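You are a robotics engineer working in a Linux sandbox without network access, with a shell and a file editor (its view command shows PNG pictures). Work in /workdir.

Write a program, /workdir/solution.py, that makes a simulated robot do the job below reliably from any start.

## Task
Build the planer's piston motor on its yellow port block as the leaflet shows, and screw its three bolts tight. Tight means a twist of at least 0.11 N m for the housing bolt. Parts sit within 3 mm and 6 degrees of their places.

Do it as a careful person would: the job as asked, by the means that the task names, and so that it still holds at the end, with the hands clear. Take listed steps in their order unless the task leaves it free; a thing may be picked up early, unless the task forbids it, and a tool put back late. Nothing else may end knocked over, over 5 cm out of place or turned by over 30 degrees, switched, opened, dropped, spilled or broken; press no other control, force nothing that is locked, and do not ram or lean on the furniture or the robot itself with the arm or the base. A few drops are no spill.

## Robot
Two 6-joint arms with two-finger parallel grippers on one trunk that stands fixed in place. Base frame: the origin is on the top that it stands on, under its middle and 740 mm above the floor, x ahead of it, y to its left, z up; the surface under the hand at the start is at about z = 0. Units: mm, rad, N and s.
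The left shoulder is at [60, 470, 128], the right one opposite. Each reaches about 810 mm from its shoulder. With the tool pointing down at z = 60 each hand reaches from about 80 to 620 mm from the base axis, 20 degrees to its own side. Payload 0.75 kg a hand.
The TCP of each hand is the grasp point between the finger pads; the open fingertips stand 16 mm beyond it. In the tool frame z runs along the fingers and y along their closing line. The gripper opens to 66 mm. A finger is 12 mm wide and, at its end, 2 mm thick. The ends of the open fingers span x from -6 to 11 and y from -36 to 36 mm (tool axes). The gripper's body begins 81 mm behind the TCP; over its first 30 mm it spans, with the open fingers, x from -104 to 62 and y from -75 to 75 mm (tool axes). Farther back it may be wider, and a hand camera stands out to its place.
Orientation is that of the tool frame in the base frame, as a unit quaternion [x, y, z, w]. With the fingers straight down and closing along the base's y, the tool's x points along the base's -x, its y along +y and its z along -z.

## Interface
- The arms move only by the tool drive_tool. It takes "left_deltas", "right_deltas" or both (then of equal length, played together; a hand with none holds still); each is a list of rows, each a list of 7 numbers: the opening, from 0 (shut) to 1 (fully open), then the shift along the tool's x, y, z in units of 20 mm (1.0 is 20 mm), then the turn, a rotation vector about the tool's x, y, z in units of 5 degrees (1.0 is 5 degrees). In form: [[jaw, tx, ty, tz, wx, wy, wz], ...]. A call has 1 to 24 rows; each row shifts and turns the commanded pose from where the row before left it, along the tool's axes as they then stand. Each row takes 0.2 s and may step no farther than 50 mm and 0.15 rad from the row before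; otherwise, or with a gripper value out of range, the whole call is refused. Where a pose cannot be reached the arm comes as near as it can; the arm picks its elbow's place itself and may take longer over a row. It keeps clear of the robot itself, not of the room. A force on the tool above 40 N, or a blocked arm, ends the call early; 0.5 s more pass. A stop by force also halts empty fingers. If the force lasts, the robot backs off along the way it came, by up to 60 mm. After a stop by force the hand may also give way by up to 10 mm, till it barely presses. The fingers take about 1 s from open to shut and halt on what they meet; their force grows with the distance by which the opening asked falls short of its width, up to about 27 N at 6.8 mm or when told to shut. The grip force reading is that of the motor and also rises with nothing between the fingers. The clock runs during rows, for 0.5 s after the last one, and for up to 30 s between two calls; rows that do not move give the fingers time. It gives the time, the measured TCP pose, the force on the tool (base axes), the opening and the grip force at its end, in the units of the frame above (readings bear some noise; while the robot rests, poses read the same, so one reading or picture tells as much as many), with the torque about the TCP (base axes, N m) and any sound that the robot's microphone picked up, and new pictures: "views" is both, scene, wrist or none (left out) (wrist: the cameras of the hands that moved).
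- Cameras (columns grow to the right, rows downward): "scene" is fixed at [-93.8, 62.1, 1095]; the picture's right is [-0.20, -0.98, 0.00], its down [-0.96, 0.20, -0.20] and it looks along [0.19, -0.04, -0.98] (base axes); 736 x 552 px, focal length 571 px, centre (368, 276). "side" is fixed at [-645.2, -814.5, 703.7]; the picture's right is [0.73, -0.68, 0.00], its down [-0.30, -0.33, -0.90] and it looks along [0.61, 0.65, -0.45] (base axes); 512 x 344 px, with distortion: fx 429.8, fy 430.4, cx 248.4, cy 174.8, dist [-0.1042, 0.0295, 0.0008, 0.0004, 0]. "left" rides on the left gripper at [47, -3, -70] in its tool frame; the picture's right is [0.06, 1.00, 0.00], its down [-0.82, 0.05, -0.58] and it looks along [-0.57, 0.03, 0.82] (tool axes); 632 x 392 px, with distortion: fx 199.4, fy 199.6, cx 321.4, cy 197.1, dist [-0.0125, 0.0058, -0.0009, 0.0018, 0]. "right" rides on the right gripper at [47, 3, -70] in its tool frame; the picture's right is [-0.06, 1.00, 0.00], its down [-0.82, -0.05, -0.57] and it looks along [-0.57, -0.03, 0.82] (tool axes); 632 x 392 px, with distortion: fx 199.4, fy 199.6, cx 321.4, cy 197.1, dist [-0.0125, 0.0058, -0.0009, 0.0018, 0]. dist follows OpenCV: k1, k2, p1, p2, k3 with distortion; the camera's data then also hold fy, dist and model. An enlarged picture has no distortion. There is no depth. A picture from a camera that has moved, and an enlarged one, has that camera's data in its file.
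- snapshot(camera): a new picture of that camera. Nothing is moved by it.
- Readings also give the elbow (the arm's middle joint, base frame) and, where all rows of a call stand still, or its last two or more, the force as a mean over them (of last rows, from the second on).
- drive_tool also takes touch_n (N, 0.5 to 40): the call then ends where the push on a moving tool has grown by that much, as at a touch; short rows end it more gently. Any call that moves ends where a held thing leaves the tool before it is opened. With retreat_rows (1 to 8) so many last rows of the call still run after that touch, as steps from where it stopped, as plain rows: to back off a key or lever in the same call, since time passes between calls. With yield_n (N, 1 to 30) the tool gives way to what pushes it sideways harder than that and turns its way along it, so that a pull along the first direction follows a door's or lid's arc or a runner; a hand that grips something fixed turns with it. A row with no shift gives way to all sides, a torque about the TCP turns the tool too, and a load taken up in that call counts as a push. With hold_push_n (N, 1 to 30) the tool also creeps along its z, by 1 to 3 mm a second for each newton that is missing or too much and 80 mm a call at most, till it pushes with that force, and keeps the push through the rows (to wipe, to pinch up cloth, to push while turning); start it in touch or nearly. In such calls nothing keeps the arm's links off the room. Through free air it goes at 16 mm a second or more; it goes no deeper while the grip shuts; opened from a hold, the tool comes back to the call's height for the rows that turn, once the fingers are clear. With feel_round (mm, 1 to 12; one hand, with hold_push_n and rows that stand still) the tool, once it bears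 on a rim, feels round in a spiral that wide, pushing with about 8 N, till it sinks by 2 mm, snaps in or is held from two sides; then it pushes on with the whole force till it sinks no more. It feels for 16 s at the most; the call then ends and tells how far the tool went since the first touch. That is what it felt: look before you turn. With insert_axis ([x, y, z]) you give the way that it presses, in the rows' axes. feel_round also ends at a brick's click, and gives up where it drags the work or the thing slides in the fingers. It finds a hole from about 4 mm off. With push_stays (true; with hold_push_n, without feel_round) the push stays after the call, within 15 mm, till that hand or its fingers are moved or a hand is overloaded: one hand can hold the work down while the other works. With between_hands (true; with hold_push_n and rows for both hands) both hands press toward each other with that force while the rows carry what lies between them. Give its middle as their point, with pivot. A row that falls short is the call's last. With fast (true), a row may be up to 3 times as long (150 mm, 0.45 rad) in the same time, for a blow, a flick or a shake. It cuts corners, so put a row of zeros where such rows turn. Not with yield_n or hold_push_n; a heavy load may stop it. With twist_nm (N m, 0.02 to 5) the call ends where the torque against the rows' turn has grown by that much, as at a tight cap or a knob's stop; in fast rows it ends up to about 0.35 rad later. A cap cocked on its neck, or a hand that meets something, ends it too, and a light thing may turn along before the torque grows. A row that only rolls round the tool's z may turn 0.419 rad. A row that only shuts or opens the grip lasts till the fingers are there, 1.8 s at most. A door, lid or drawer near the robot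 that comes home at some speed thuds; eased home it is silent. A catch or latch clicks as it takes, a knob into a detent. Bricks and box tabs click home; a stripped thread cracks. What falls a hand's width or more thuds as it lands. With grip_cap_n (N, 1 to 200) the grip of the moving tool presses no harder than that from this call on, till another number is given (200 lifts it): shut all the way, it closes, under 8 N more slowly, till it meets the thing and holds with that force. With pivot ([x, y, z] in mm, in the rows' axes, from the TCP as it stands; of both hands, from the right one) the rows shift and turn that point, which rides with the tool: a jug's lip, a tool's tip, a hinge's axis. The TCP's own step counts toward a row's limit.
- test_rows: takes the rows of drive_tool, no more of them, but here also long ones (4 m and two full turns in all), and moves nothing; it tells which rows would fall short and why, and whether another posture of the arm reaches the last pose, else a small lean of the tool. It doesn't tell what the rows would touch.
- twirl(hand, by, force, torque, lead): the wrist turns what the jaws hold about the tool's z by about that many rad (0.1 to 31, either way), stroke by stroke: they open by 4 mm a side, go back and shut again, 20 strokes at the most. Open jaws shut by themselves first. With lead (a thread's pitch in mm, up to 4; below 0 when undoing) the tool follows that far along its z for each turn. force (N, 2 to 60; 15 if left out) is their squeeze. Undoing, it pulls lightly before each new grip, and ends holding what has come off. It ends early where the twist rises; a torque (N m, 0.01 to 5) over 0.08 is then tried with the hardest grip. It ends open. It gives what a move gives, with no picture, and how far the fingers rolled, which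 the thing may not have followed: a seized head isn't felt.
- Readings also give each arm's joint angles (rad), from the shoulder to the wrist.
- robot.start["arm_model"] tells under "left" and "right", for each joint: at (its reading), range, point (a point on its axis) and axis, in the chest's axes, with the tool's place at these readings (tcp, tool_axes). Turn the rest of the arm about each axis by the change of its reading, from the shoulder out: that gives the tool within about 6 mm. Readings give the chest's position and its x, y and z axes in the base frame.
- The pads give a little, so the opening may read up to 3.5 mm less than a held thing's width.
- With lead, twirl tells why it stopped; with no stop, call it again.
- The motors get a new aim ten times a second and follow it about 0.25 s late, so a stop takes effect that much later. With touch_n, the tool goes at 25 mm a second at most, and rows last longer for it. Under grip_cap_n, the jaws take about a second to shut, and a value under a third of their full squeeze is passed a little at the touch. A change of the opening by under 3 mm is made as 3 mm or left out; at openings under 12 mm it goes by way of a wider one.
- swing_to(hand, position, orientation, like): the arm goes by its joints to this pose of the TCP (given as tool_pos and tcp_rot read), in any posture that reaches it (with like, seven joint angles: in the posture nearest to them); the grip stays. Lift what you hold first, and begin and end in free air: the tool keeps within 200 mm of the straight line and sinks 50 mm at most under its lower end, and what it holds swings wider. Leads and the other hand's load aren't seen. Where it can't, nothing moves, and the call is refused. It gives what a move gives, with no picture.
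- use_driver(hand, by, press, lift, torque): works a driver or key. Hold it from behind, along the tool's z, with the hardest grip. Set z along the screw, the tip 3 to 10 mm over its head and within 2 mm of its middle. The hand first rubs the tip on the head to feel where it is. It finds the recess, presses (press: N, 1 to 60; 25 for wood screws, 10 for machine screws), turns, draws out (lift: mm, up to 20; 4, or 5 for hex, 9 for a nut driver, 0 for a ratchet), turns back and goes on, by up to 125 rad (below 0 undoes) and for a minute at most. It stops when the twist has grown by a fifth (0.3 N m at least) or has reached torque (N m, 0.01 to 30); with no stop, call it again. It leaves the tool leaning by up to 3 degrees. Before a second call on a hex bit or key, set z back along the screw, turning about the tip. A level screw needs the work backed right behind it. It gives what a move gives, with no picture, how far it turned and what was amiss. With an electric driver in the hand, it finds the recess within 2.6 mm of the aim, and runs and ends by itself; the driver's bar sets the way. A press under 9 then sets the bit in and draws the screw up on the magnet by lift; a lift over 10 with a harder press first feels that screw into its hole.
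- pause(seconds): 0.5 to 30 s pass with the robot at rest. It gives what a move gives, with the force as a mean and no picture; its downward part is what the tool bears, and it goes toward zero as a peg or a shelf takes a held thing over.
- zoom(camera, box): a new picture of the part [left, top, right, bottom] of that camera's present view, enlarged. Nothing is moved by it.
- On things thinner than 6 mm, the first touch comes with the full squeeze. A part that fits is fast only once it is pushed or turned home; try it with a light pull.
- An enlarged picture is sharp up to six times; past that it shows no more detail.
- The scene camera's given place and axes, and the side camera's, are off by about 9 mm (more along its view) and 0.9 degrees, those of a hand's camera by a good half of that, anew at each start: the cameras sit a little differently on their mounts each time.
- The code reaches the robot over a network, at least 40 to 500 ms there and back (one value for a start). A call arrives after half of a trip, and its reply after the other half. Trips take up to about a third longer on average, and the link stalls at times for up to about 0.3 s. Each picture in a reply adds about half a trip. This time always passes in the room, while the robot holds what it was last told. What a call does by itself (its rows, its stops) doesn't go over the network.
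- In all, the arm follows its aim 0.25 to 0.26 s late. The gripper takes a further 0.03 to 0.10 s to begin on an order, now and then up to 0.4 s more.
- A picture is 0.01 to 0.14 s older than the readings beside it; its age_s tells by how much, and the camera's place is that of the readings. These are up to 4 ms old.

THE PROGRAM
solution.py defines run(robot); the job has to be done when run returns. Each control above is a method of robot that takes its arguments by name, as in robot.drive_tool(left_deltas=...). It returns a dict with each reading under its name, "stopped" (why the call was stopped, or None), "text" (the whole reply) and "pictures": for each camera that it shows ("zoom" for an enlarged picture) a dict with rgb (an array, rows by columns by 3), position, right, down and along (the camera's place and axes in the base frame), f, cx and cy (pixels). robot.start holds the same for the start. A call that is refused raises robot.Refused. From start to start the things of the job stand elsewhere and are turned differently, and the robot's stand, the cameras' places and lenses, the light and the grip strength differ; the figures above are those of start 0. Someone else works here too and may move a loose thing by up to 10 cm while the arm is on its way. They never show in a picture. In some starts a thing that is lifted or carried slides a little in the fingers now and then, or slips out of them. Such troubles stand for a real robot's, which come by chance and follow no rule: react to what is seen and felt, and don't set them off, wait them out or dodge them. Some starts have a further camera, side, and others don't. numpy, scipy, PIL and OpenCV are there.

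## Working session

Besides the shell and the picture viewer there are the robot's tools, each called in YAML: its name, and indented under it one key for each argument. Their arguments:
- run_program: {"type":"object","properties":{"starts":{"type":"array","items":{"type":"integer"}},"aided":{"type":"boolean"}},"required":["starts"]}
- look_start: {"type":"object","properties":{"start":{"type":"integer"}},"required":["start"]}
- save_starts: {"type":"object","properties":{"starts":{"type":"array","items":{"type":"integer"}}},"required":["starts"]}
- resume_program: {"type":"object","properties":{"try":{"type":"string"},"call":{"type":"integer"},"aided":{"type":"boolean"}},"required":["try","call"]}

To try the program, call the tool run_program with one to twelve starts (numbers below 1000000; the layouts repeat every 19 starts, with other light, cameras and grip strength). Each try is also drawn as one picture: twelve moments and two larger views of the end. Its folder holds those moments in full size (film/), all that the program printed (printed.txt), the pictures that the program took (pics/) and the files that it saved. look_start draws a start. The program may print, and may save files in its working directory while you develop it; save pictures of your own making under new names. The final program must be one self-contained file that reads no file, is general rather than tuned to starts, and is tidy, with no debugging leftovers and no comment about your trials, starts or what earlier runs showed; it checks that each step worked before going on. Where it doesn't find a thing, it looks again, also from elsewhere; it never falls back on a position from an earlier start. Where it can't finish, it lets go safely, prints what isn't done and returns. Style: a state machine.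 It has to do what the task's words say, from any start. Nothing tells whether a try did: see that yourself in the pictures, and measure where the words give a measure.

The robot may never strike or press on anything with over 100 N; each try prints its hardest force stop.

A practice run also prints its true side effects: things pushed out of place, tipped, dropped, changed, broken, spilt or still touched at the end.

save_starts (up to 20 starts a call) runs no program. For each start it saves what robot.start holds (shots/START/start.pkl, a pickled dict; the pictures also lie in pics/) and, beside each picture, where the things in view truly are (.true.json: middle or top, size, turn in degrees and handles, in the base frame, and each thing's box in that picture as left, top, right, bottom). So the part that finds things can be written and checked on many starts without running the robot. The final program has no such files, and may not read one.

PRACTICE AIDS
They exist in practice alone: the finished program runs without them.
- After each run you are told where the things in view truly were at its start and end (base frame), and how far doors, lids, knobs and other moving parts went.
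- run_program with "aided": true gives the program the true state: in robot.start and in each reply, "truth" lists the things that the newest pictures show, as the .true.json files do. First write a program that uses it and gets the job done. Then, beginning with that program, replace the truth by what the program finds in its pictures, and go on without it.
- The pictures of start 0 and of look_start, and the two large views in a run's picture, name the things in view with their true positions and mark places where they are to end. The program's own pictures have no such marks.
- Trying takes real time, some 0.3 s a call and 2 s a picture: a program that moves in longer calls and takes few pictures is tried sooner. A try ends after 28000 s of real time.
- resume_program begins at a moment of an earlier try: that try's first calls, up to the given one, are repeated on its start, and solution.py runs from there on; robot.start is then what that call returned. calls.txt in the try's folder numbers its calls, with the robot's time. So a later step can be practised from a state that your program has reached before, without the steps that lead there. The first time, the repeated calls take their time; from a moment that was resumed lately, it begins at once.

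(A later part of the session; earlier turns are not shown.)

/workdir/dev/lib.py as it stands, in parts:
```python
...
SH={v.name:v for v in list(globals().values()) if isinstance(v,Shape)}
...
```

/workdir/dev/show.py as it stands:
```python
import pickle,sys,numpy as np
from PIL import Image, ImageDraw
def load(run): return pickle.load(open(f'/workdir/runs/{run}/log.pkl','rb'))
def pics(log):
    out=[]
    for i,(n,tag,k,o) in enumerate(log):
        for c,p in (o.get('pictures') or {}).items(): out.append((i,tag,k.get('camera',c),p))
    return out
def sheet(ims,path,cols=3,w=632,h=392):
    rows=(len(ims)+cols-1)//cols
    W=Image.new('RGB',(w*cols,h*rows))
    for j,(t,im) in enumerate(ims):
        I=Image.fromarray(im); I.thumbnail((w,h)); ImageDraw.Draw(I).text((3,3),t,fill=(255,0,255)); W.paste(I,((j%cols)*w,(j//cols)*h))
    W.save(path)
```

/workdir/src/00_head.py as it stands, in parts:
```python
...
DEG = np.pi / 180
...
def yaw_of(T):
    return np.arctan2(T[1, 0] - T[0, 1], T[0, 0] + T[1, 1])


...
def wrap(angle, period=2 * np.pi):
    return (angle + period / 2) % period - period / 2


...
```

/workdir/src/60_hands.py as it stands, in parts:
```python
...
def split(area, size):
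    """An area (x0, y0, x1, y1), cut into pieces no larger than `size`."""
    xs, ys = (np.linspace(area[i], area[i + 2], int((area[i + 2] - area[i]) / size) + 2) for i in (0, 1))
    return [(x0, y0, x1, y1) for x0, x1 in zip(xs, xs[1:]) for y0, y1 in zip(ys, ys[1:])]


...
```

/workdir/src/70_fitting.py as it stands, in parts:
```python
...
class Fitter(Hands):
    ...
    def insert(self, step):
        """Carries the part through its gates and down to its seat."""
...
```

```bash
cd /workdir && cat > dev/yaws.py <<'E'
import sys,glob,os,pickle
sys.path.insert(0,'/workdir/dev')
from lib import *
class Rec: pass
def restore(path):
    class U(pickle.Unpickler):
        def find_class(s,m,n):
            if n in globals() and isinstance(globals()[n],type): return globals()[n]
            return super().find_class(m,n)
        def persistent_load(s,i):
            if i[0] in('robot','none'): return None
            if i[0]=='class': return globals()[i[1]]
            return SH[i[1]]
    return U(open(path,'rb')).load()
if __name__=='__main__':
  for f in sorted(glob.glob('/workdir/runs/%s/state_*check*.pkl'%sys.argv[1])):
    j=restore(f); b=j.block.pose
    print(os.path.basename(f),' '.join('%s %.1f'%(t.shape.name.split()[-1],wrap(yaw_of(t.pose)-yaw_of(b),t.shape.period)/DEG) for t in [j.plates[0],j.loose[1],j.plates[1],j.loose[0]] if np.hypot(*(t.pose-b)[:2,3])<10), 'block %.1f'%(yaw_of(b)/DEG))
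E
python3 dev/yaws.py 025_start13; python3 dev/yaws.py 025_start12; grep -n "barrel\|retainer" runs/025_start13/notes.txt | grep "fit " | awk '{print $1,$3,$4,$7,$(NF-4),$(NF-2)}' | sed -n 1,400p | awk 'NR%1==0' | tail -150 | cut -c1-70 | paste - - - | head -60
```

```text
state_0064_check18.pkl plate -0.1 block 0.2
state_0088_check17.pkl plate -0.1 barrel 1.2 block 0.2
state_0113_check16.pkl plate -0.1 barrel 1.4 block 0.2
state_0138_check15.pkl plate -0.1 barrel 1.4 retainer 1.5 block 0.1
state_0191_check14.pkl plate -0.1 barrel 1.3 retainer 0.6 block 0.2
state_0223_check13.pkl plate -0.1 barrel 1.3 retainer 0.3 block 0.1
state_0260_check12.pkl plate -0.1 barrel 1.3 retainer 0.4 block 0.1
state_0295_check11.pkl plate -0.1 barrel 1.3 retainer 0.4 block 0.1
state_0324_check10.pkl plate -0.1 barrel 1.3 retainer 0.4 block 0.0
state_0358_check9.pkl plate -0.1 barrel 1.3 retainer 0.4 block 0.0
state_0388_check8.pkl plate -0.1 barrel 1.3 retainer 0.4 block 0.0
state_0419_check7.pkl plate -0.1 barrel 1.3 retainer 0.4 block 0.0
state_0455_check6.pkl plate -0.1 barrel 1.3 retainer 0.4 block -0.0
state_0492_check5.pkl plate -0.1 barrel 1.3 retainer 0.4 block 0.0
state_0529_check4.pkl plate -0.1 barrel 1.3 retainer 0.4 block 0.0
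state_0572_check3.pkl plate -0.1 barrel 1.3 retainer 0.4 housing -0.3 block -0.0
state_0604_check2.pkl plate -0.1 barrel 1.3 retainer 0.4 housing -0.2 block -0.0
state_0639_check1.pkl plate -0.1 barrel 1.3 retainer 0.4 housing -0.3 block -0.0
state_0676_check0.pkl plate -0.1 barrel 1.3 retainer 0.4 housing -0.1 block -0.0
state_0066_check18.pkl plate -0.2 block -0.1
state_0094_check17.pkl plate -0.2 barrel -0.0 block 0.1
state_0117_check16.pkl plate -0.2 barrel -0.1 block 0.1
state_0144_check15.pkl plate -0.2 barrel -0.2 retainer 0.3 block 0.1
state_0177_check14.pkl plate -0.2 barrel -0.2 retainer 0.3 block 0.1
state_0213_check13.pkl plate -0.2 barrel -0.3 retainer 0.5 block 0.1
state_0242_check12.pkl plate -0.2 barrel -0.4 retainer 0.5 block 0.1
state_0274_check11.pkl plate -0.2 barrel -0.4 retainer 0.5 block 0.1
state_0308_check10.pkl plate -0.2 barrel -0.3 retainer 0.4 block 0.1
state_0335_check9.pkl plate -0.2 barrel -0.3 retainer 0.3 block 0.1
state_0366_check8.pkl plate -0.2 barrel -0.3 retainer 0.3 block 0.1
state_0398_check7.pkl plate -0.2 barrel -0.3 retainer 0.3 block 0.1
state_0429_check6.pkl plate -0.2 barrel -0.3 retainer 0.2 block 0.1
state_0464_check5.pkl plate -0.2 barrel -0.3 retainer 0.2 block 0.1
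state_0505_check4.pkl plate -0.2 barrel -0.3 retainer 0.2 block 0.2
state_0553_check3.pkl plate -0.2 barrel -0.3 retainer 0.2 housing -0.3 block 0.1
state_0590_check2.pkl plate -0.2 barrel -0.3 retainer 0.2 housing -0.2 block 0.1
state_0623_check1.pkl plate -0.2 barrel -0.3 retainer 0.2 housing -0.3 block 0.1
state_0687_check0.pkl plate -0.2 barrel -0.3 retainer 0.2 housing -0.3 block 0.1
33:[11] piston retainer 0.21 -0.76] 1.9	34:[11] piston retainer 0.10 1.56] 1.3	35:[11] piston retainer 0.09 ] 0.9
36:[11] cylinder barrel 0.37 -0.11] 0.8	37:[11] piston retainer 0.58 ] 0.2	44:[11] cylinder barrel 0.16 -24.77] 1.0
45:[11] piston retainer 0.24 -11.79] 0.8	153:[66] cylinder barrel sup 0.08] 1.3	155:[68] cylinder barrel sup -0.02] 0.9
158:[71] cylinder barrel sup -0.17] 1.2	159:[73] cylinder barrel sup -0.08] 0.3	160:[73] cylinder barrel sup -0.08] 0.3
163:[74] fit cylinder t=172 fit barrel	165:[76] cylinder barrel sup 0.03] 0.1	166:[76] cylinder barrel sup 0.03] 0.0
173:[81] cylinder barrel sup 0.06] 0.1	174:[81] cylinder barrel sup 0.06] 0.1	181:[84] cylinder barrel sup 0.29] 0.6
182:[84] cylinder barrel sup 0.29] 0.2	188:[88] cylinder barrel sup 0.92] 0.7	210:[103] cylinder barrel sup 0.28] 1.2
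217:[106] cylinder barrel sup 0.14] 0.8	226:[109] cylinder barrel sup 0.03] 0.6	231:[113] cylinder barrel sup 0.06] 0.3
236:[115] piston retainer sup 0.02] 0.5	238:[117] piston retainer sup ] 1.4	241:[120] piston retainer sup -0.03] 0.9
242:[122] piston retainer sup -0.14] 0.7	243:[122] piston retainer sup -0.14] 0.5	246:[123] fit piston t=257 fit retainer
248:[125] piston retainer sup -0.02] 0.4	249:[125] piston retainer sup -0.02] 0.3	251:[125] cylinder barrel sup 0.02] 0.3
260:[131] piston retainer sup -0.05] 0.2	261:[131] piston retainer sup -0.05] 0.2	263:[131] cylinder barrel sup ] 0.9
270:[134] piston retainer sup -0.13] 0.2	271:[134] piston retainer sup -0.14] 0.1	273:[134] cylinder barrel sup -0.07] 0.4
279:[138] cylinder barrel sup -0.06] 0.3	281:[138] piston retainer sup 0.28] 0.5	321:[168] cylinder barrel sup -0.01] 1.0
322:[168] piston retainer sup 0.06] 1.0	330:[172] cylinder barrel sup -0.01] 1.2	331:[172] piston retainer sup 0.01] 1.0
341:[176] cylinder barrel sup ] 1.5	342:[176] piston retainer sup -1.54] 4.5	360:[187] cylinder barrel sup ] 1.0
361:[187] piston retainer sup -1.57] 5.2	366:[191] cylinder barrel sup ] 1.2	367:[191] piston retainer sup -1.16] 3.9
388:[203] cylinder barrel sup -0.25] 0.9	389:[203] piston retainer sup -0.87] 3.0	396:[206] cylinder barrel sup -0.21] 1.0
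397:[206] piston retainer sup -0.72] 2.6	406:[209] cylinder barrel sup ] 1.3	407:[209] piston retainer sup -0.53] 2.5
423:[219] cylinder barrel sup 0.01] 1.3	424:[219] piston retainer sup 0.02] 2.4	429:[223] cylinder barrel sup -0.02] 0.6
430:[223] piston retainer sup 0.12] 3.7	452:[237] cylinder barrel sup -0.08] 0.6	453:[237] piston retainer sup 0.19] 2.8
460:[240] cylinder barrel sup -0.03] 1.0	461:[240] piston retainer sup ] 2.8	473:[245] cylinder barrel sup -0.03] 1.3
474:[245] piston retainer sup 0.46] 2.7	492:[256] cylinder barrel sup 0.08] 0.6	493:[256] piston retainer sup 0.12] 1.8
498:[260] cylinder barrel sup ] 0.7	499:[260] piston retainer sup ] 1.0	523:[275] cylinder barrel sup -0.03] 1.1
524:[275] piston retainer sup 0.13] 0.7	530:[277] cylinder barrel sup 0.03] 0.6	531:[277] piston retainer sup 0.21] 1.4
546:[286] cylinder barrel sup -0.11] 2.1	547:[286] piston retainer sup -0.23] 3.4	558:[291] cylinder barrel sup -0.01] 2.1
559:[291] piston retainer sup 0.18] 1.8	564:[295] cylinder barrel sup -0.14] 0.6	565:[295] piston retainer sup ] 0.9
587:[308] cylinder barrel sup 0.06] 0.7	588:[308] piston retainer sup -0.19] 1.0	598:[313] cylinder barrel sup ] 1.5
599:[313] piston retainer sup 0.17] 1.4	608:[316] cylinder barrel sup 0.14] 1.6	609:[316] piston retainer sup 0.06] 1.8
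621:[320] cylinder barrel sup 0.06] 1.5	622:[320] piston retainer sup -0.06] 3.8	627:[324] cylinder barrel sup 0.12] 1.2
628:[324] piston retainer sup 0.19] 1.6	650:[337] cylinder barrel sup 0.05] 2.0	651:[337] piston retainer sup 0.03] 2.1
662:[344] cylinder barrel sup ] 1.8	663:[344] piston retainer sup 0.03] 1.0	675:[350] cylinder barrel sup ] 1.5
676:[350] piston retainer sup -0.09] 3.3	687:[354] cylinder barrel sup -0.04] 1.1	688:[354] piston retainer sup 0.06] 0.8
693:[358] cylinder barrel sup -0.05] 1.5	694:[358] piston retainer sup 0.05] 0.7	716:[371] cylinder barrel sup 0.19] 2.1
717:[371] piston retainer sup -0.14] 1.8	724:[374] cylinder barrel sup 0.09] 1.6	725:[374] piston retainer sup 0.06] 1.1
738:[380] cylinder barrel sup 0.05] 1.1	739:[380] piston retainer sup 0.22] 2.7	750:[384] cylinder barrel sup ] 1.6
751:[384] piston retainer sup 0.02] 2.3	756:[388] cylinder barrel sup 0.13] 2.1	757:[388] piston retainer sup -0.03] 1.4
781:[403] cylinder barrel sup ] 1.1	782:[403] piston retainer sup ] 1.7	788:[405] cylinder barrel sup 0.02] 1.5
789:[405] piston retainer sup 0.03] 1.0	801:[411] cylinder barrel sup 0.01] 1.9	802:[411] piston retainer sup 0.03] 2.2
813:[415] cylinder barrel sup 0.01] 1.6	814:[415] piston retainer sup 0.01] 1.9	819:[419] cylinder barrel sup 0.12] 1.4
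820:[419] piston retainer sup 0.06] 1.0	841:[431] cylinder barrel sup 0.01] 0.8	842:[431] piston retainer sup 0.01] 0.9
851:[436] cylinder barrel sup ] 0.8	852:[436] piston retainer sup ] 1.1	864:[443] cylinder barrel sup ] 1.1
865:[443] piston retainer sup ] 0.6	875:[447] cylinder barrel sup 0.01] 0.9	876:[447] piston retainer sup 0.01] 2.1
888:[451] cylinder barrel sup 0.02] 2.2	889:[451] piston retainer sup 0.01] 2.8	894:[455] cylinder barrel sup 0.01] 2.1
895:[455] piston retainer sup ] 1.9	918:[469] cylinder barrel sup ] 1.5	919:[469] piston retainer sup 0.01] 1.0
929:[475] cylinder barrel sup ] 0.9	930:[475] piston retainer sup 0.01] 1.6	946:[483] cylinder barrel sup 0.01] 0.7
947:[483] piston retainer sup ] 0.5	955:[485] cylinder barrel sup 0.] 0.6	956:[485] piston retainer sup ] 0.3
965:[488] cylinder barrel sup ] 0.8	966:[488] piston retainer sup ] 0.4	971:[492] cylinder barrel sup ] 0.7
972:[492] piston retainer sup ] 0.9	994:[509] cylinder barrel sup 0.02] 1.0	1006:[516] cylinder barrel sup -0.01] 1.3
1022:[522] cylinder barrel sup -0.02] 1.5	1032:[525] cylinder barrel sup -0.01] 1.5	1038:[529] cylinder barrel sup -0.01] 1.0
```

```bash
cd /workdir && awk -F'[][]' '$2>=455 && $2<=572' runs/025_start13/notes.txt | grep -v "  mv" | cut -c1-150
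```

```text
[455]    fit port block       f 690 sup 0.68 n  535 d [-0.13 -0.15  0.51] [-0.01  0.03 -0.01] chi 0.7 cpu 0.26
[455]    fit cylinder barrel  f 690 sup 0.72 n  219 d [-0.35 -0.21  0.18] [0.26 0.05 0.01] chi 2.1 cpu 0.05
[455]    fit piston retainer  f 690 sup 0.59 n  246 d [ 0.04 -0.42  0.4 ] [-0.03  0.05 -0.  ] chi 1.9 cpu 0.04
[455]    fit piston           f 690 sup 0.86 n  101 d [ 0.27  0.3  -0.57] [-0.76  0.61  0.01] chi 0.8 cpu 0.12
[455] PLACED piston [ 0.25  0.28 -0.5 ] [-0.25  0.19  0.19]
[455] STATE fetch drive shaft 6 t=841
[457]    fit bolt stand       f 551 sup 0.96 n   98 d [-0.05  2.17  0.73] [ 0.33 -0.08 -0.27] chi 0.8 cpu 0.22
[457]    fit drive shaft      f 551 sup 0.58 n  492 d [-0.05 -0.05 -0.77] [-0.42 -0.1   0.01] chi 0.6 cpu 0.12
[459]    fit drive shaft      f 690 sup 0.58 n  492 d [ 0.3  -0.04  0.32] [ 0.04 -0.13 -0.03] chi 0.5 cpu 0.11
[463]    fit drive shaft      f 572 sup 0.56 n  500 d [ 0.36  0.5  -0.12] [ 0.03 -0.1  -0.01] chi 1.2 cpu 0.12
[466]    fit drive shaft      f 572 sup 0.49 n  407 d [-0.   -0.47 -0.52] [-0.53 -0.01  0.01] chi 0.8 cpu 0.09
[466]    fit drive shaft      f 572 sup 0.50 n  408 d [ 0.   -0.5  -0.62] [-0.59 -0.    0.06] chi 0.5 cpu 0.06
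[467] GRASPED drive shaft 15.0 [  1.88  -0.12 109.62] [ 0.43  0.52 75.36]
[467] STATE fit drive shaft 6 t=862
[469]    fit drive shaft      f 454 sup 0.55 n  400 d [0.09 0.46 0.56] [ 0.57 -0.16 -0.02] chi 0.8 cpu 0.08
[469]    fit drive shaft      f 454 sup 0.55 n  400 d [0.1  0.47 0.63] [ 0.61 -0.17 -0.08] chi 0.3 cpu 0.06
[469]    fit port block       f 454 sup 0.81 n  693 d [ 0.52 -2.02 -1.6 ] [-0.34 -0.06  0.2 ] chi 0.6 cpu 0.93
[469]    fit cylinder barrel  f 454 sup 0.49 n  135 d [-0.38 -0.11  0.02] [ 0.19 -0.08 -0.  ] chi 1.5 cpu 0.05
[469]    fit piston retainer  f 454 sup 0.63 n  260 d [-0.13 -0.29  0.61] [ 0.05 -0.03  0.01] chi 1.0 cpu 0.04
[470]  h insert z102 [-1.2  -1.12  2.14] F [-0.7, 0.2, -2.0]
[475]    fit drive shaft      f 459 sup 0.61 n  405 d [-0.04 -0.06  0.05] [-0.    0.03  0.01] chi 0.1 cpu 0.07
[475]    fit drive shaft      f 459 sup 0.61 n  405 d [-0.04 -0.06  0.06] [0.   0.03 0.02] chi 0.1 cpu 0.06
[475]    fit port block       f 459 sup 0.79 n  618 d [ 0.05 -0.61  0.35] [-0.04  0.06 -0.04] chi 1.2 cpu 0.11
[475]    fit cylinder barrel  f 459 sup 0.58 n  111 d [-0.19 -0.16  0.26] [-0.07 -0.05  0.  ] chi 0.9 cpu 0.05
[475]    fit piston retainer  f 459 sup 0.62 n  257 d [-0.16 -0.36  0.83] [ 0.06 -0.02  0.01] chi 1.6 cpu 0.04
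[477]  h enter z102 [-0.15  0.54 -9.02] F [0.3, 1.4, -1.6]
[477]  h enter z55 [-0.23  0.69 37.68] F [0.3, 1.4, -1.6]
[477]  h insert z71 [-0.2   0.63 21.38] F [0.3, 1.4, -1.6]
[478]  h sink z71 [ 0.44  0.18 10.6 ] F [0.0, 4.2, 1.0]
[479]  h sink z71 [0.29 0.74 1.01] F [2.3, 5.8, 0.5]
[483]    fit drive shaft      f 462 sup 0.52 n  403 d [-0.22 -0.16  0.03] [-0.1   0.14 -0.  ] chi 0.3 cpu 0.09
[483]    fit drive shaft      f 462 sup 0.53 n  404 d [-0.23 -0.17  0.01] [-0.12  0.15 -0.02] chi 0.3 cpu 0.06
[483]    fit port block       f 462 sup 0.86 n  482 d [ 0.    0.31 -0.01] [ 0.02  0.07 -0.03] chi 0.8 cpu 0.14
[483]    fit cylinder barrel  f 462 sup 0.70 n   56 d [-0.16 -0.    0.05] [-0.01 -0.01  0.01] chi 0.7 cpu 0.04
[483]    fit piston retainer  f 462 sup 0.59 n  223 d [-0.06 -0.09  0.25] [-0.01 -0.02  0.  ] chi 0.5 cpu 0.04
[484]  h enter z71 [ 0.26  0.46 -9.17] F [0.3, 2.3, -0.9]
[484]  h enter z55 [0.23 0.51 7.13] F [0.3, 2.3, -0.9]
[484]  h insert z59 [0.4  0.41 2.94] F [0.3, 2.3, -0.9]
[485]    fit drive shaft      f 459 sup 0.53 n  404 d [-0.05 -0.06 -0.03] [-0.02  0.04  0.  ] chi 0.1 cpu 0.08
[485]    fit drive shaft      f 459 sup 0.54 n  404 d [-0.05 -0.07 -0.06] [-0.04  0.04  0.  ] chi 0.1 cpu 0.06
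[485]    fit port block       f 459 sup 0.85 n  459 d [ 0.58  0.31 -0.46] [ 0.    0.01 -0.  ] chi 1.9 cpu 0.10
[485]    fit cylinder barrel  f 459 sup 0.57 n   50 d [-0.08  0.1  -0.1 ] [-0. -0.  0.] chi 0.6 cpu 0.05
[485]    fit piston retainer  f 459 sup 0.60 n  205 d [ 0.04  0.02 -0.1 ] [-0.04 -0.02 -0.  ] chi 0.3 cpu 0.04
[486]  h enter z59 [-0.08  0.91 -4.88] F [1.8, 4.1, 7.8]
[486]  h enter z55 [-0.25  1.01 -0.69] F [1.8, 4.1, 7.8]
[487]  h sink z55 [-0.14  1.2  -0.58] F [-0.1, 0.9, -1.3]
[488]    fit drive shaft      f 459 sup 0.57 n  407 d [-0.3  -1.12  0.03] [-0.67  0.17  0.  ] chi 0.6 cpu 0.07
[488]    fit drive shaft      f 459 sup 0.56 n  407 d [-0.3  -1.19 -0.07] [-0.76  0.18  0.01] chi 0.2 cpu 0.06
[488]    fit port block       f 459 sup 0.81 n  473 d [-0.12  0.06 -0.1 ] [-0.04  0.07  0.02] chi 0.8 cpu 0.10
[488]    fit cylinder barrel  f 459 sup 0.64 n   60 d [-0.07  0.16 -0.15] [-0.   -0.01  0.  ] chi 0.8 cpu 0.04
[488]    fit piston retainer  f 459 sup 0.57 n  206 d [-0.02  0.01  0.15] [-0.04 -0.03 -0.  ] chi 0.4 cpu 0.04
[488]  h insert z55 [-0.25 -0.05 -0.59] F [-0.1, 0.9, -1.3]
[491] STATE check drive shaft 6 t=905
[492]    fit port block       f 678 sup 0.80 n  519 d [-0.32 -0.69 -0.38] [-0.16  0.08  0.01] chi 0.8 cpu 0.31
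[492]    fit cylinder barrel  f 678 sup 0.76 n   31 d [-0.14  0.11 -0.1 ] [-0.   -0.01  0.  ] chi 0.7 cpu 0.04
[492]    fit piston retainer  f 678 sup 0.57 n  265 d [-0.1  -0.18  0.63] [ 0.01 -0.02  0.  ] chi 0.9 cpu 0.05
[492]    fit drive shaft      f 678 sup 0.69 n  433 d [-0.13  0.18 -0.94] [-0.08 -0.06 -0.  ] chi 0.4 cpu 0.12
[492] PLACED drive shaft [-0.13  0.14 -0.84] [-0.04 -0.03  0.08]
[492] STATE fetch thrust plate 5 t=905
[497]    fit thrust plate     f 479 sup 0.67 n  417 d [ 1.32 -0.24 -0.23] [-0.58 -0.28 -0.1 ] chi 0.8 cpu 0.05
[499]    fit thrust plate     f 465 sup 0.57 n  414 d [-0.14 -1.1  -0.03] [0.12 0.11 2.56] chi 0.9 cpu 0.06
[502]    fit thrust plate     f 431 sup 0.60 n  399 d [ 0.17 -0.65 -0.62] [ 0.11  0.05 -3.23] chi 1.6 cpu 0.07
[505]    fit thrust plate     f 433 sup 0.57 n  379 d [ 0.13 -0.29 -0.18] [-0.1   0.01 -0.05] chi 0.4 cpu 0.07
[505]    fit thrust plate     f 433 sup 0.57 n  379 d [ 0.13 -0.29 -0.19] [-0.13  0.02 -0.21] chi 0.3 cpu 0.05
[506] GRASPED thrust plate 58.2 [ 1.4   0.13 17.11] [ -0.15  -0.04 -90.29]
[506] STATE fit thrust plate 5 t=935
[509]    fit thrust plate     f 414 sup 0.56 n  380 d [0.   0.03 0.02] [-0.06  0.13 -0.  ] chi 0.3 cpu 0.08
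[509]    fit thrust plate     f 414 sup 0.57 n  379 d [0.   0.03 0.02] [-0.05  0.13  0.04] chi 0.3 cpu 0.06
[509]    fit port block       f 414 sup 0.72 n  444 d [-2.06  2.62  1.51] [ 0.16  0.16 -0.08] chi 0.6 cpu 1.56
[509]    fit cylinder barrel  f 414 sup 0.84 n   16 d [-0.05 -0.32 -0.4 ] [ 0.03 -0.02  0.02] chi 1.0 cpu 0.04
[509]    fit drive shaft      f 414 sup 0.76 n   31 d [-0.01 -0.01  0.08] [ 0.03 -0.14  0.  ] chi 0.1 cpu 0.12
[510]  h insert z161 [-0.25 -0.39  4.64] F [0.0, -2.2, -1.0]
[516]    fit thrust plate     f 417 sup 0.54 n  379 d [ 0.02 -0.01  0.01] [-0.11  0.06 -0.01] chi 0.2 cpu 0.08
[516]    fit thrust plate     f 417 sup 0.54 n  379 d [ 0.03 -0.01  0.01] [-0.1   0.06 -0.04] chi 0.1 cpu 0.05
[516]    fit port block       f 417 sup 0.77 n  389 d [-0.2  -0.07 -0.05] [-0.03  0.03  0.03] chi 0.4 cpu 0.10
[516]    fit cylinder barrel  f 417 sup 0.83 n   27 d [-0.09 -0.32 -0.36] [ 0.04 -0.02 -0.01] chi 1.3 cpu 0.04
[516]    fit drive shaft      f 417 sup 0.67 n  107 d [ 0.02 -0.01 -0.61] [ 0.28 -0.07 -0.  ] chi 0.6 cpu 0.12
[517]  h enter z161 [ 0.96  1.03 -7.09] F [0.8, -2.1, -1.0]
[517]  h enter z110 [ 0.79  0.94 44.11] F [0.8, -2.1, -1.0]
[517]  h insert z115 [ 0.9   0.99 38.41] F [0.8, -2.1, -1.0]
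[518]  h sink z115 [-0.37 -0.02 26.28] F [-0.1, -0.1, -1.9]
[519]  h sink z115 [-0.07  0.72 14.78] F [-0.4, 1.5, -1.7]
[520]  h sink z115 [0.26 0.01 4.28] F [0.2, -0.4, -1.9]
[522]    fit thrust plate     f 333 sup 0.45 n  380 d [0.01 0.16 0.28] [-0.02  0.21 -0.03] chi 0.5 cpu 0.07
[522]    fit thrust plate     f 333 sup 0.45 n  378 d [0.01 0.17 0.31] [ 0.04  0.22 -0.05] chi 0.5 cpu 0.05
[522]    fit port block       f 333 sup 0.76 n  366 d [-0.3  -0.03  0.38] [-0.03  0.04 -0.03] chi 0.7 cpu 0.10
[522]    fit cylinder barrel  f 333 sup 0.79 n   65 d [-0.16 -0.28 -0.37] [ 0.08 -0.05 -0.02] chi 1.5 cpu 0.04
[522]    fit drive shaft      f 333 sup 0.61 n  292 d [ 0.14 -0.01  0.62] [ 0.2  -0.09  0.  ] chi 1.0 cpu 0.13
[523]  h enter z116 [ 0.65 -0.56 -6.13] F [2.7, -5.0, 4.8]
[523]  h enter z110 [ 0.59 -0.63 -0.13] F [2.7, -5.0, 4.8]
[524]  h sink z110 [ 0.48 -0.57 -0.13] F [1.7, -5.1, 2.9]
[525]    fit thrust plate     f 291 sup 0.43 n  377 d [0.01 0.15 0.21] [-0.1   0.15 -0.01] chi 0.4 cpu 0.08
[525]    fit thrust plate     f 291 sup 0.43 n  377 d [0.01 0.15 0.21] [-0.12  0.14 -0.06] chi 0.3 cpu 0.06
[525]    fit port block       f 291 sup 0.77 n  373 d [0.23 0.2  0.02] [-0.02  0.01  0.03] chi 0.9 cpu 0.10
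[525]    fit cylinder barrel  f 291 sup 0.71 n   81 d [-0.15 -0.25 -0.27] [ 0.05 -0.08 -0.01] chi 1.5 cpu 0.04
[525]    fit drive shaft      f 291 sup 0.57 n  349 d [ 0.05  0.03 -0.02] [0.47 0.07 0.  ] chi 0.5 cpu 0.13
[525]  h insert z110 [ 0.41 -0.41  0.18] F [1.7, -5.1, 2.9]
[528] STATE check thrust plate 5 t=977
[529]    fit port block       f 433 sup 0.78 n  664 d [0.09 0.04 0.39] [-0.12  0.04  0.04] chi 0.9 cpu 0.18
[529]    fit cylinder barrel  f 433 sup 0.86 n   49 d [-0.08 -0.22 -0.29] [ 0.01 -0.01 -0.01] chi 1.0 cpu 0.04
[529]    fit drive shaft      f 433 sup 0.67 n  381 d [ 0.06 -0.15 -0.3 ] [ 0.17 -0.05 -0.  ] chi 0.6 cpu 0.13
[529]    fit thrust plate     f 433 sup 0.72 n  259 d [ 0.27 -0.6   0.23] [-0.59  0.09 -0.  ] chi 1.0 cpu 0.12
[529] PLACED thrust plate [ 0.27 -0.57  0.27] [-0.53  0.07 -0.05]
[529] STATE fetch motor housing 4 t=977
[531]    fit motor housing    f 343 sup 0.62 n  815 d [-0.69 -0.29 -0.13] [ 0.19  0.45 -0.05] chi 0.8 cpu 0.30
[533]    fit motor housing    f 315 sup 0.57 n  598 d [-0.14  0.1   0.09] [ 0.36  0.2  -0.04] chi 1.8 cpu 0.18
[537]    fit motor housing    f 284 sup 0.54 n  517 d [-0.01  0.09  0.08] [ 0.22  0.19 -0.08] chi 1.5 cpu 0.13
[540]    fit motor housing    f 282 sup 0.55 n  427 d [-0.3   0.43  0.01] [0.49 0.01 0.02] chi 0.9 cpu 0.30
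[540]    fit motor housing    f 282 sup 0.55 n  427 d [-0.3   0.45  0.01] [0.5  0.01 0.02] chi 0.8 cpu 0.32
[541] GRASPED motor housing 30.2 [ 15.54  -0.2  100.57] [ -6.14   8.12 -77.02]
[541] STATE fit motor housing 4 t=1000
[544]    fit motor housing    f 284 sup 0.58 n  481 d [ 0.36  0.34 -5.85] [ 0.31 -0.24  1.38] chi 4.2 cpu 0.32
[544]    fit motor housing    f 284 sup 0.58 n  480 d [ 0.39  0.36 -5.88] [ 0.32 -0.26  1.38] chi 1.9 cpu 0.36
[544] SLID motor housing [1.21 0.4  5.73] [-0.53  0.25 -1.31]
[544]    fit port block       f 284 sup 0.84 n   76 d [ 1.77 -1.35  2.28] [-0.3  -0.28 -0.14] chi 0.4 cpu 0.91
[545]  h insert z114 [-0.77 -1.81  0.88] F [0.8, -3.1, -4.8]
[549]    fit motor housing    f 293 sup 0.59 n  483 d [ 0.24  0.19 -0.1 ] [ 0.13 -0.19 -0.  ] chi 0.5 cpu 0.32
[549]    fit motor housing    f 293 sup 0.59 n  483 d [ 0.23  0.2  -0.11] [ 0.13 -0.18  0.  ] chi 0.5 cpu 0.39
[549]    fit port block       f 293 sup 0.84 n   69 d [0.09 0.03 0.  ] [ 0.01 -0.01 -0.04] chi 0.2 cpu 0.16
[550]  h enter z114 [ 1.33 -2.17 -8.31] F [1.9, -4.0, -3.8]
[550]  h enter z44 [ 1.17 -2.1  61.69] F [1.9, -4.0, -3.8]
[550]  h insert z90 [ 1.28 -2.15 16.19] F [1.9, -4.0, -3.8]
[551]  h sink z90 [-1.23 -1.34  1.2 ] F [-0.5, 0.8, -6.0]
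[553]    fit motor housing    f 293 sup 0.58 n  486 d [-0.36  1.58  0.  ] [ 0.96  0.24 -0.1 ] chi 0.9 cpu 0.31
[553]    fit motor housing    f 293 sup 0.58 n  487 d [-0.37  1.62  0.01] [ 0.98  0.25 -0.1 ] chi 0.3 cpu 0.39
[553] SLID motor housing [ 1.6  -0.04 -0.28] [0.06 0.99 0.09]
[553]    fit port block       f 293 sup 0.82 n   81 d [-0.07  0.09 -0.21] [ 0.02  0.   -0.03] chi 0.2 cpu 0.16
[561]  h enter z90 [ 1.16 -0.76 -4.92] F [0.3, -2.6, -3.7]
[561]  h enter z44 [ 1.06 -0.72 40.58] F [0.3, -2.6, -3.7]
[561]  h insert z48 [ 1.06 -0.72 36.58] F [0.3, -2.6, -3.7]
[562]  h sink z48 [ 0.44 -0.33 26.11] F [1.5, -4.1, -3.5]
[563]  h sink z48 [ 0.82  1.32 13.32] F [-0.7, 1.3, -7.4]
[564]  h sink z48 [ 0.37 -0.55  2.62] F [1.2, 0.6, -5.9]
[565]    fit motor housing    f 296 sup 0.49 n  492 d [-0.06  0.12  0.06] [ 0.09  0.05 -0.04] chi 0.1 cpu 0.34
[565]    fit motor housing    f 296 sup 0.49 n  492 d [-0.05  0.14  0.06] [ 0.11  0.04 -0.04] chi 0.1 cpu 0.39
[565]    fit port block       f 296 sup 0.82 n  105 d [ 0.17 -0.32  0.21] [-0.03  0.03  0.01] chi 0.4 cpu 0.32
[566]  h enter z48 [ 0.82 -0.85 -3.29] F [0.4, 1.0, 1.4]
[566]  h enter z44 [ 0.81 -0.85  0.71] F [0.4, 1.0, 1.4]
[567]  h sink z44 [ 1.17 -0.99  0.68] F [0.5, 1.9, 4.7]
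[568]    fit motor housing    f 296 sup 0.48 n  481 d [-0.65  1.48  0.02] [ 0.8   0.34 -0.27] chi 0.9 cpu 0.30
[568]    fit motor housing    f 296 sup 0.47 n  505 d [-1.29  1.51  0.21] [ 0.82  0.83 -0.26] chi 1.5 cpu 0.35
[568] SLID motor housing [ 1.55 -0.34 -0.32] [0.22 0.85 0.24]
[568]    fit port block       f 296 sup 0.81 n  103 d [-0.03  0.09 -0.18] [-0.02  0.05  0.02] chi 0.4 cpu 0.08
[568]  h insert z44 [0.5  0.39 0.8 ] F [0.5, 1.9, 4.7]
[571] STATE check motor housing 4 t=1057
[572]    fit port block       f 368 sup 0.77 n  136 d [0.17 0.12 0.24] [-0.08  0.12  0.13] chi 0.7 cpu 0.25
[572]    fit motor housing    f 368 sup 0.63 n  607 d [-0.76  0.73  0.37] [-0.23  0.49 -0.14] chi 1.3 cpu 0.73
[572] PLACED motor housing [-0.69  0.6   0.17] [-0.21  0.45 -0.3 ]
[572] STATE fetch housing bolt 3 t=1057
```

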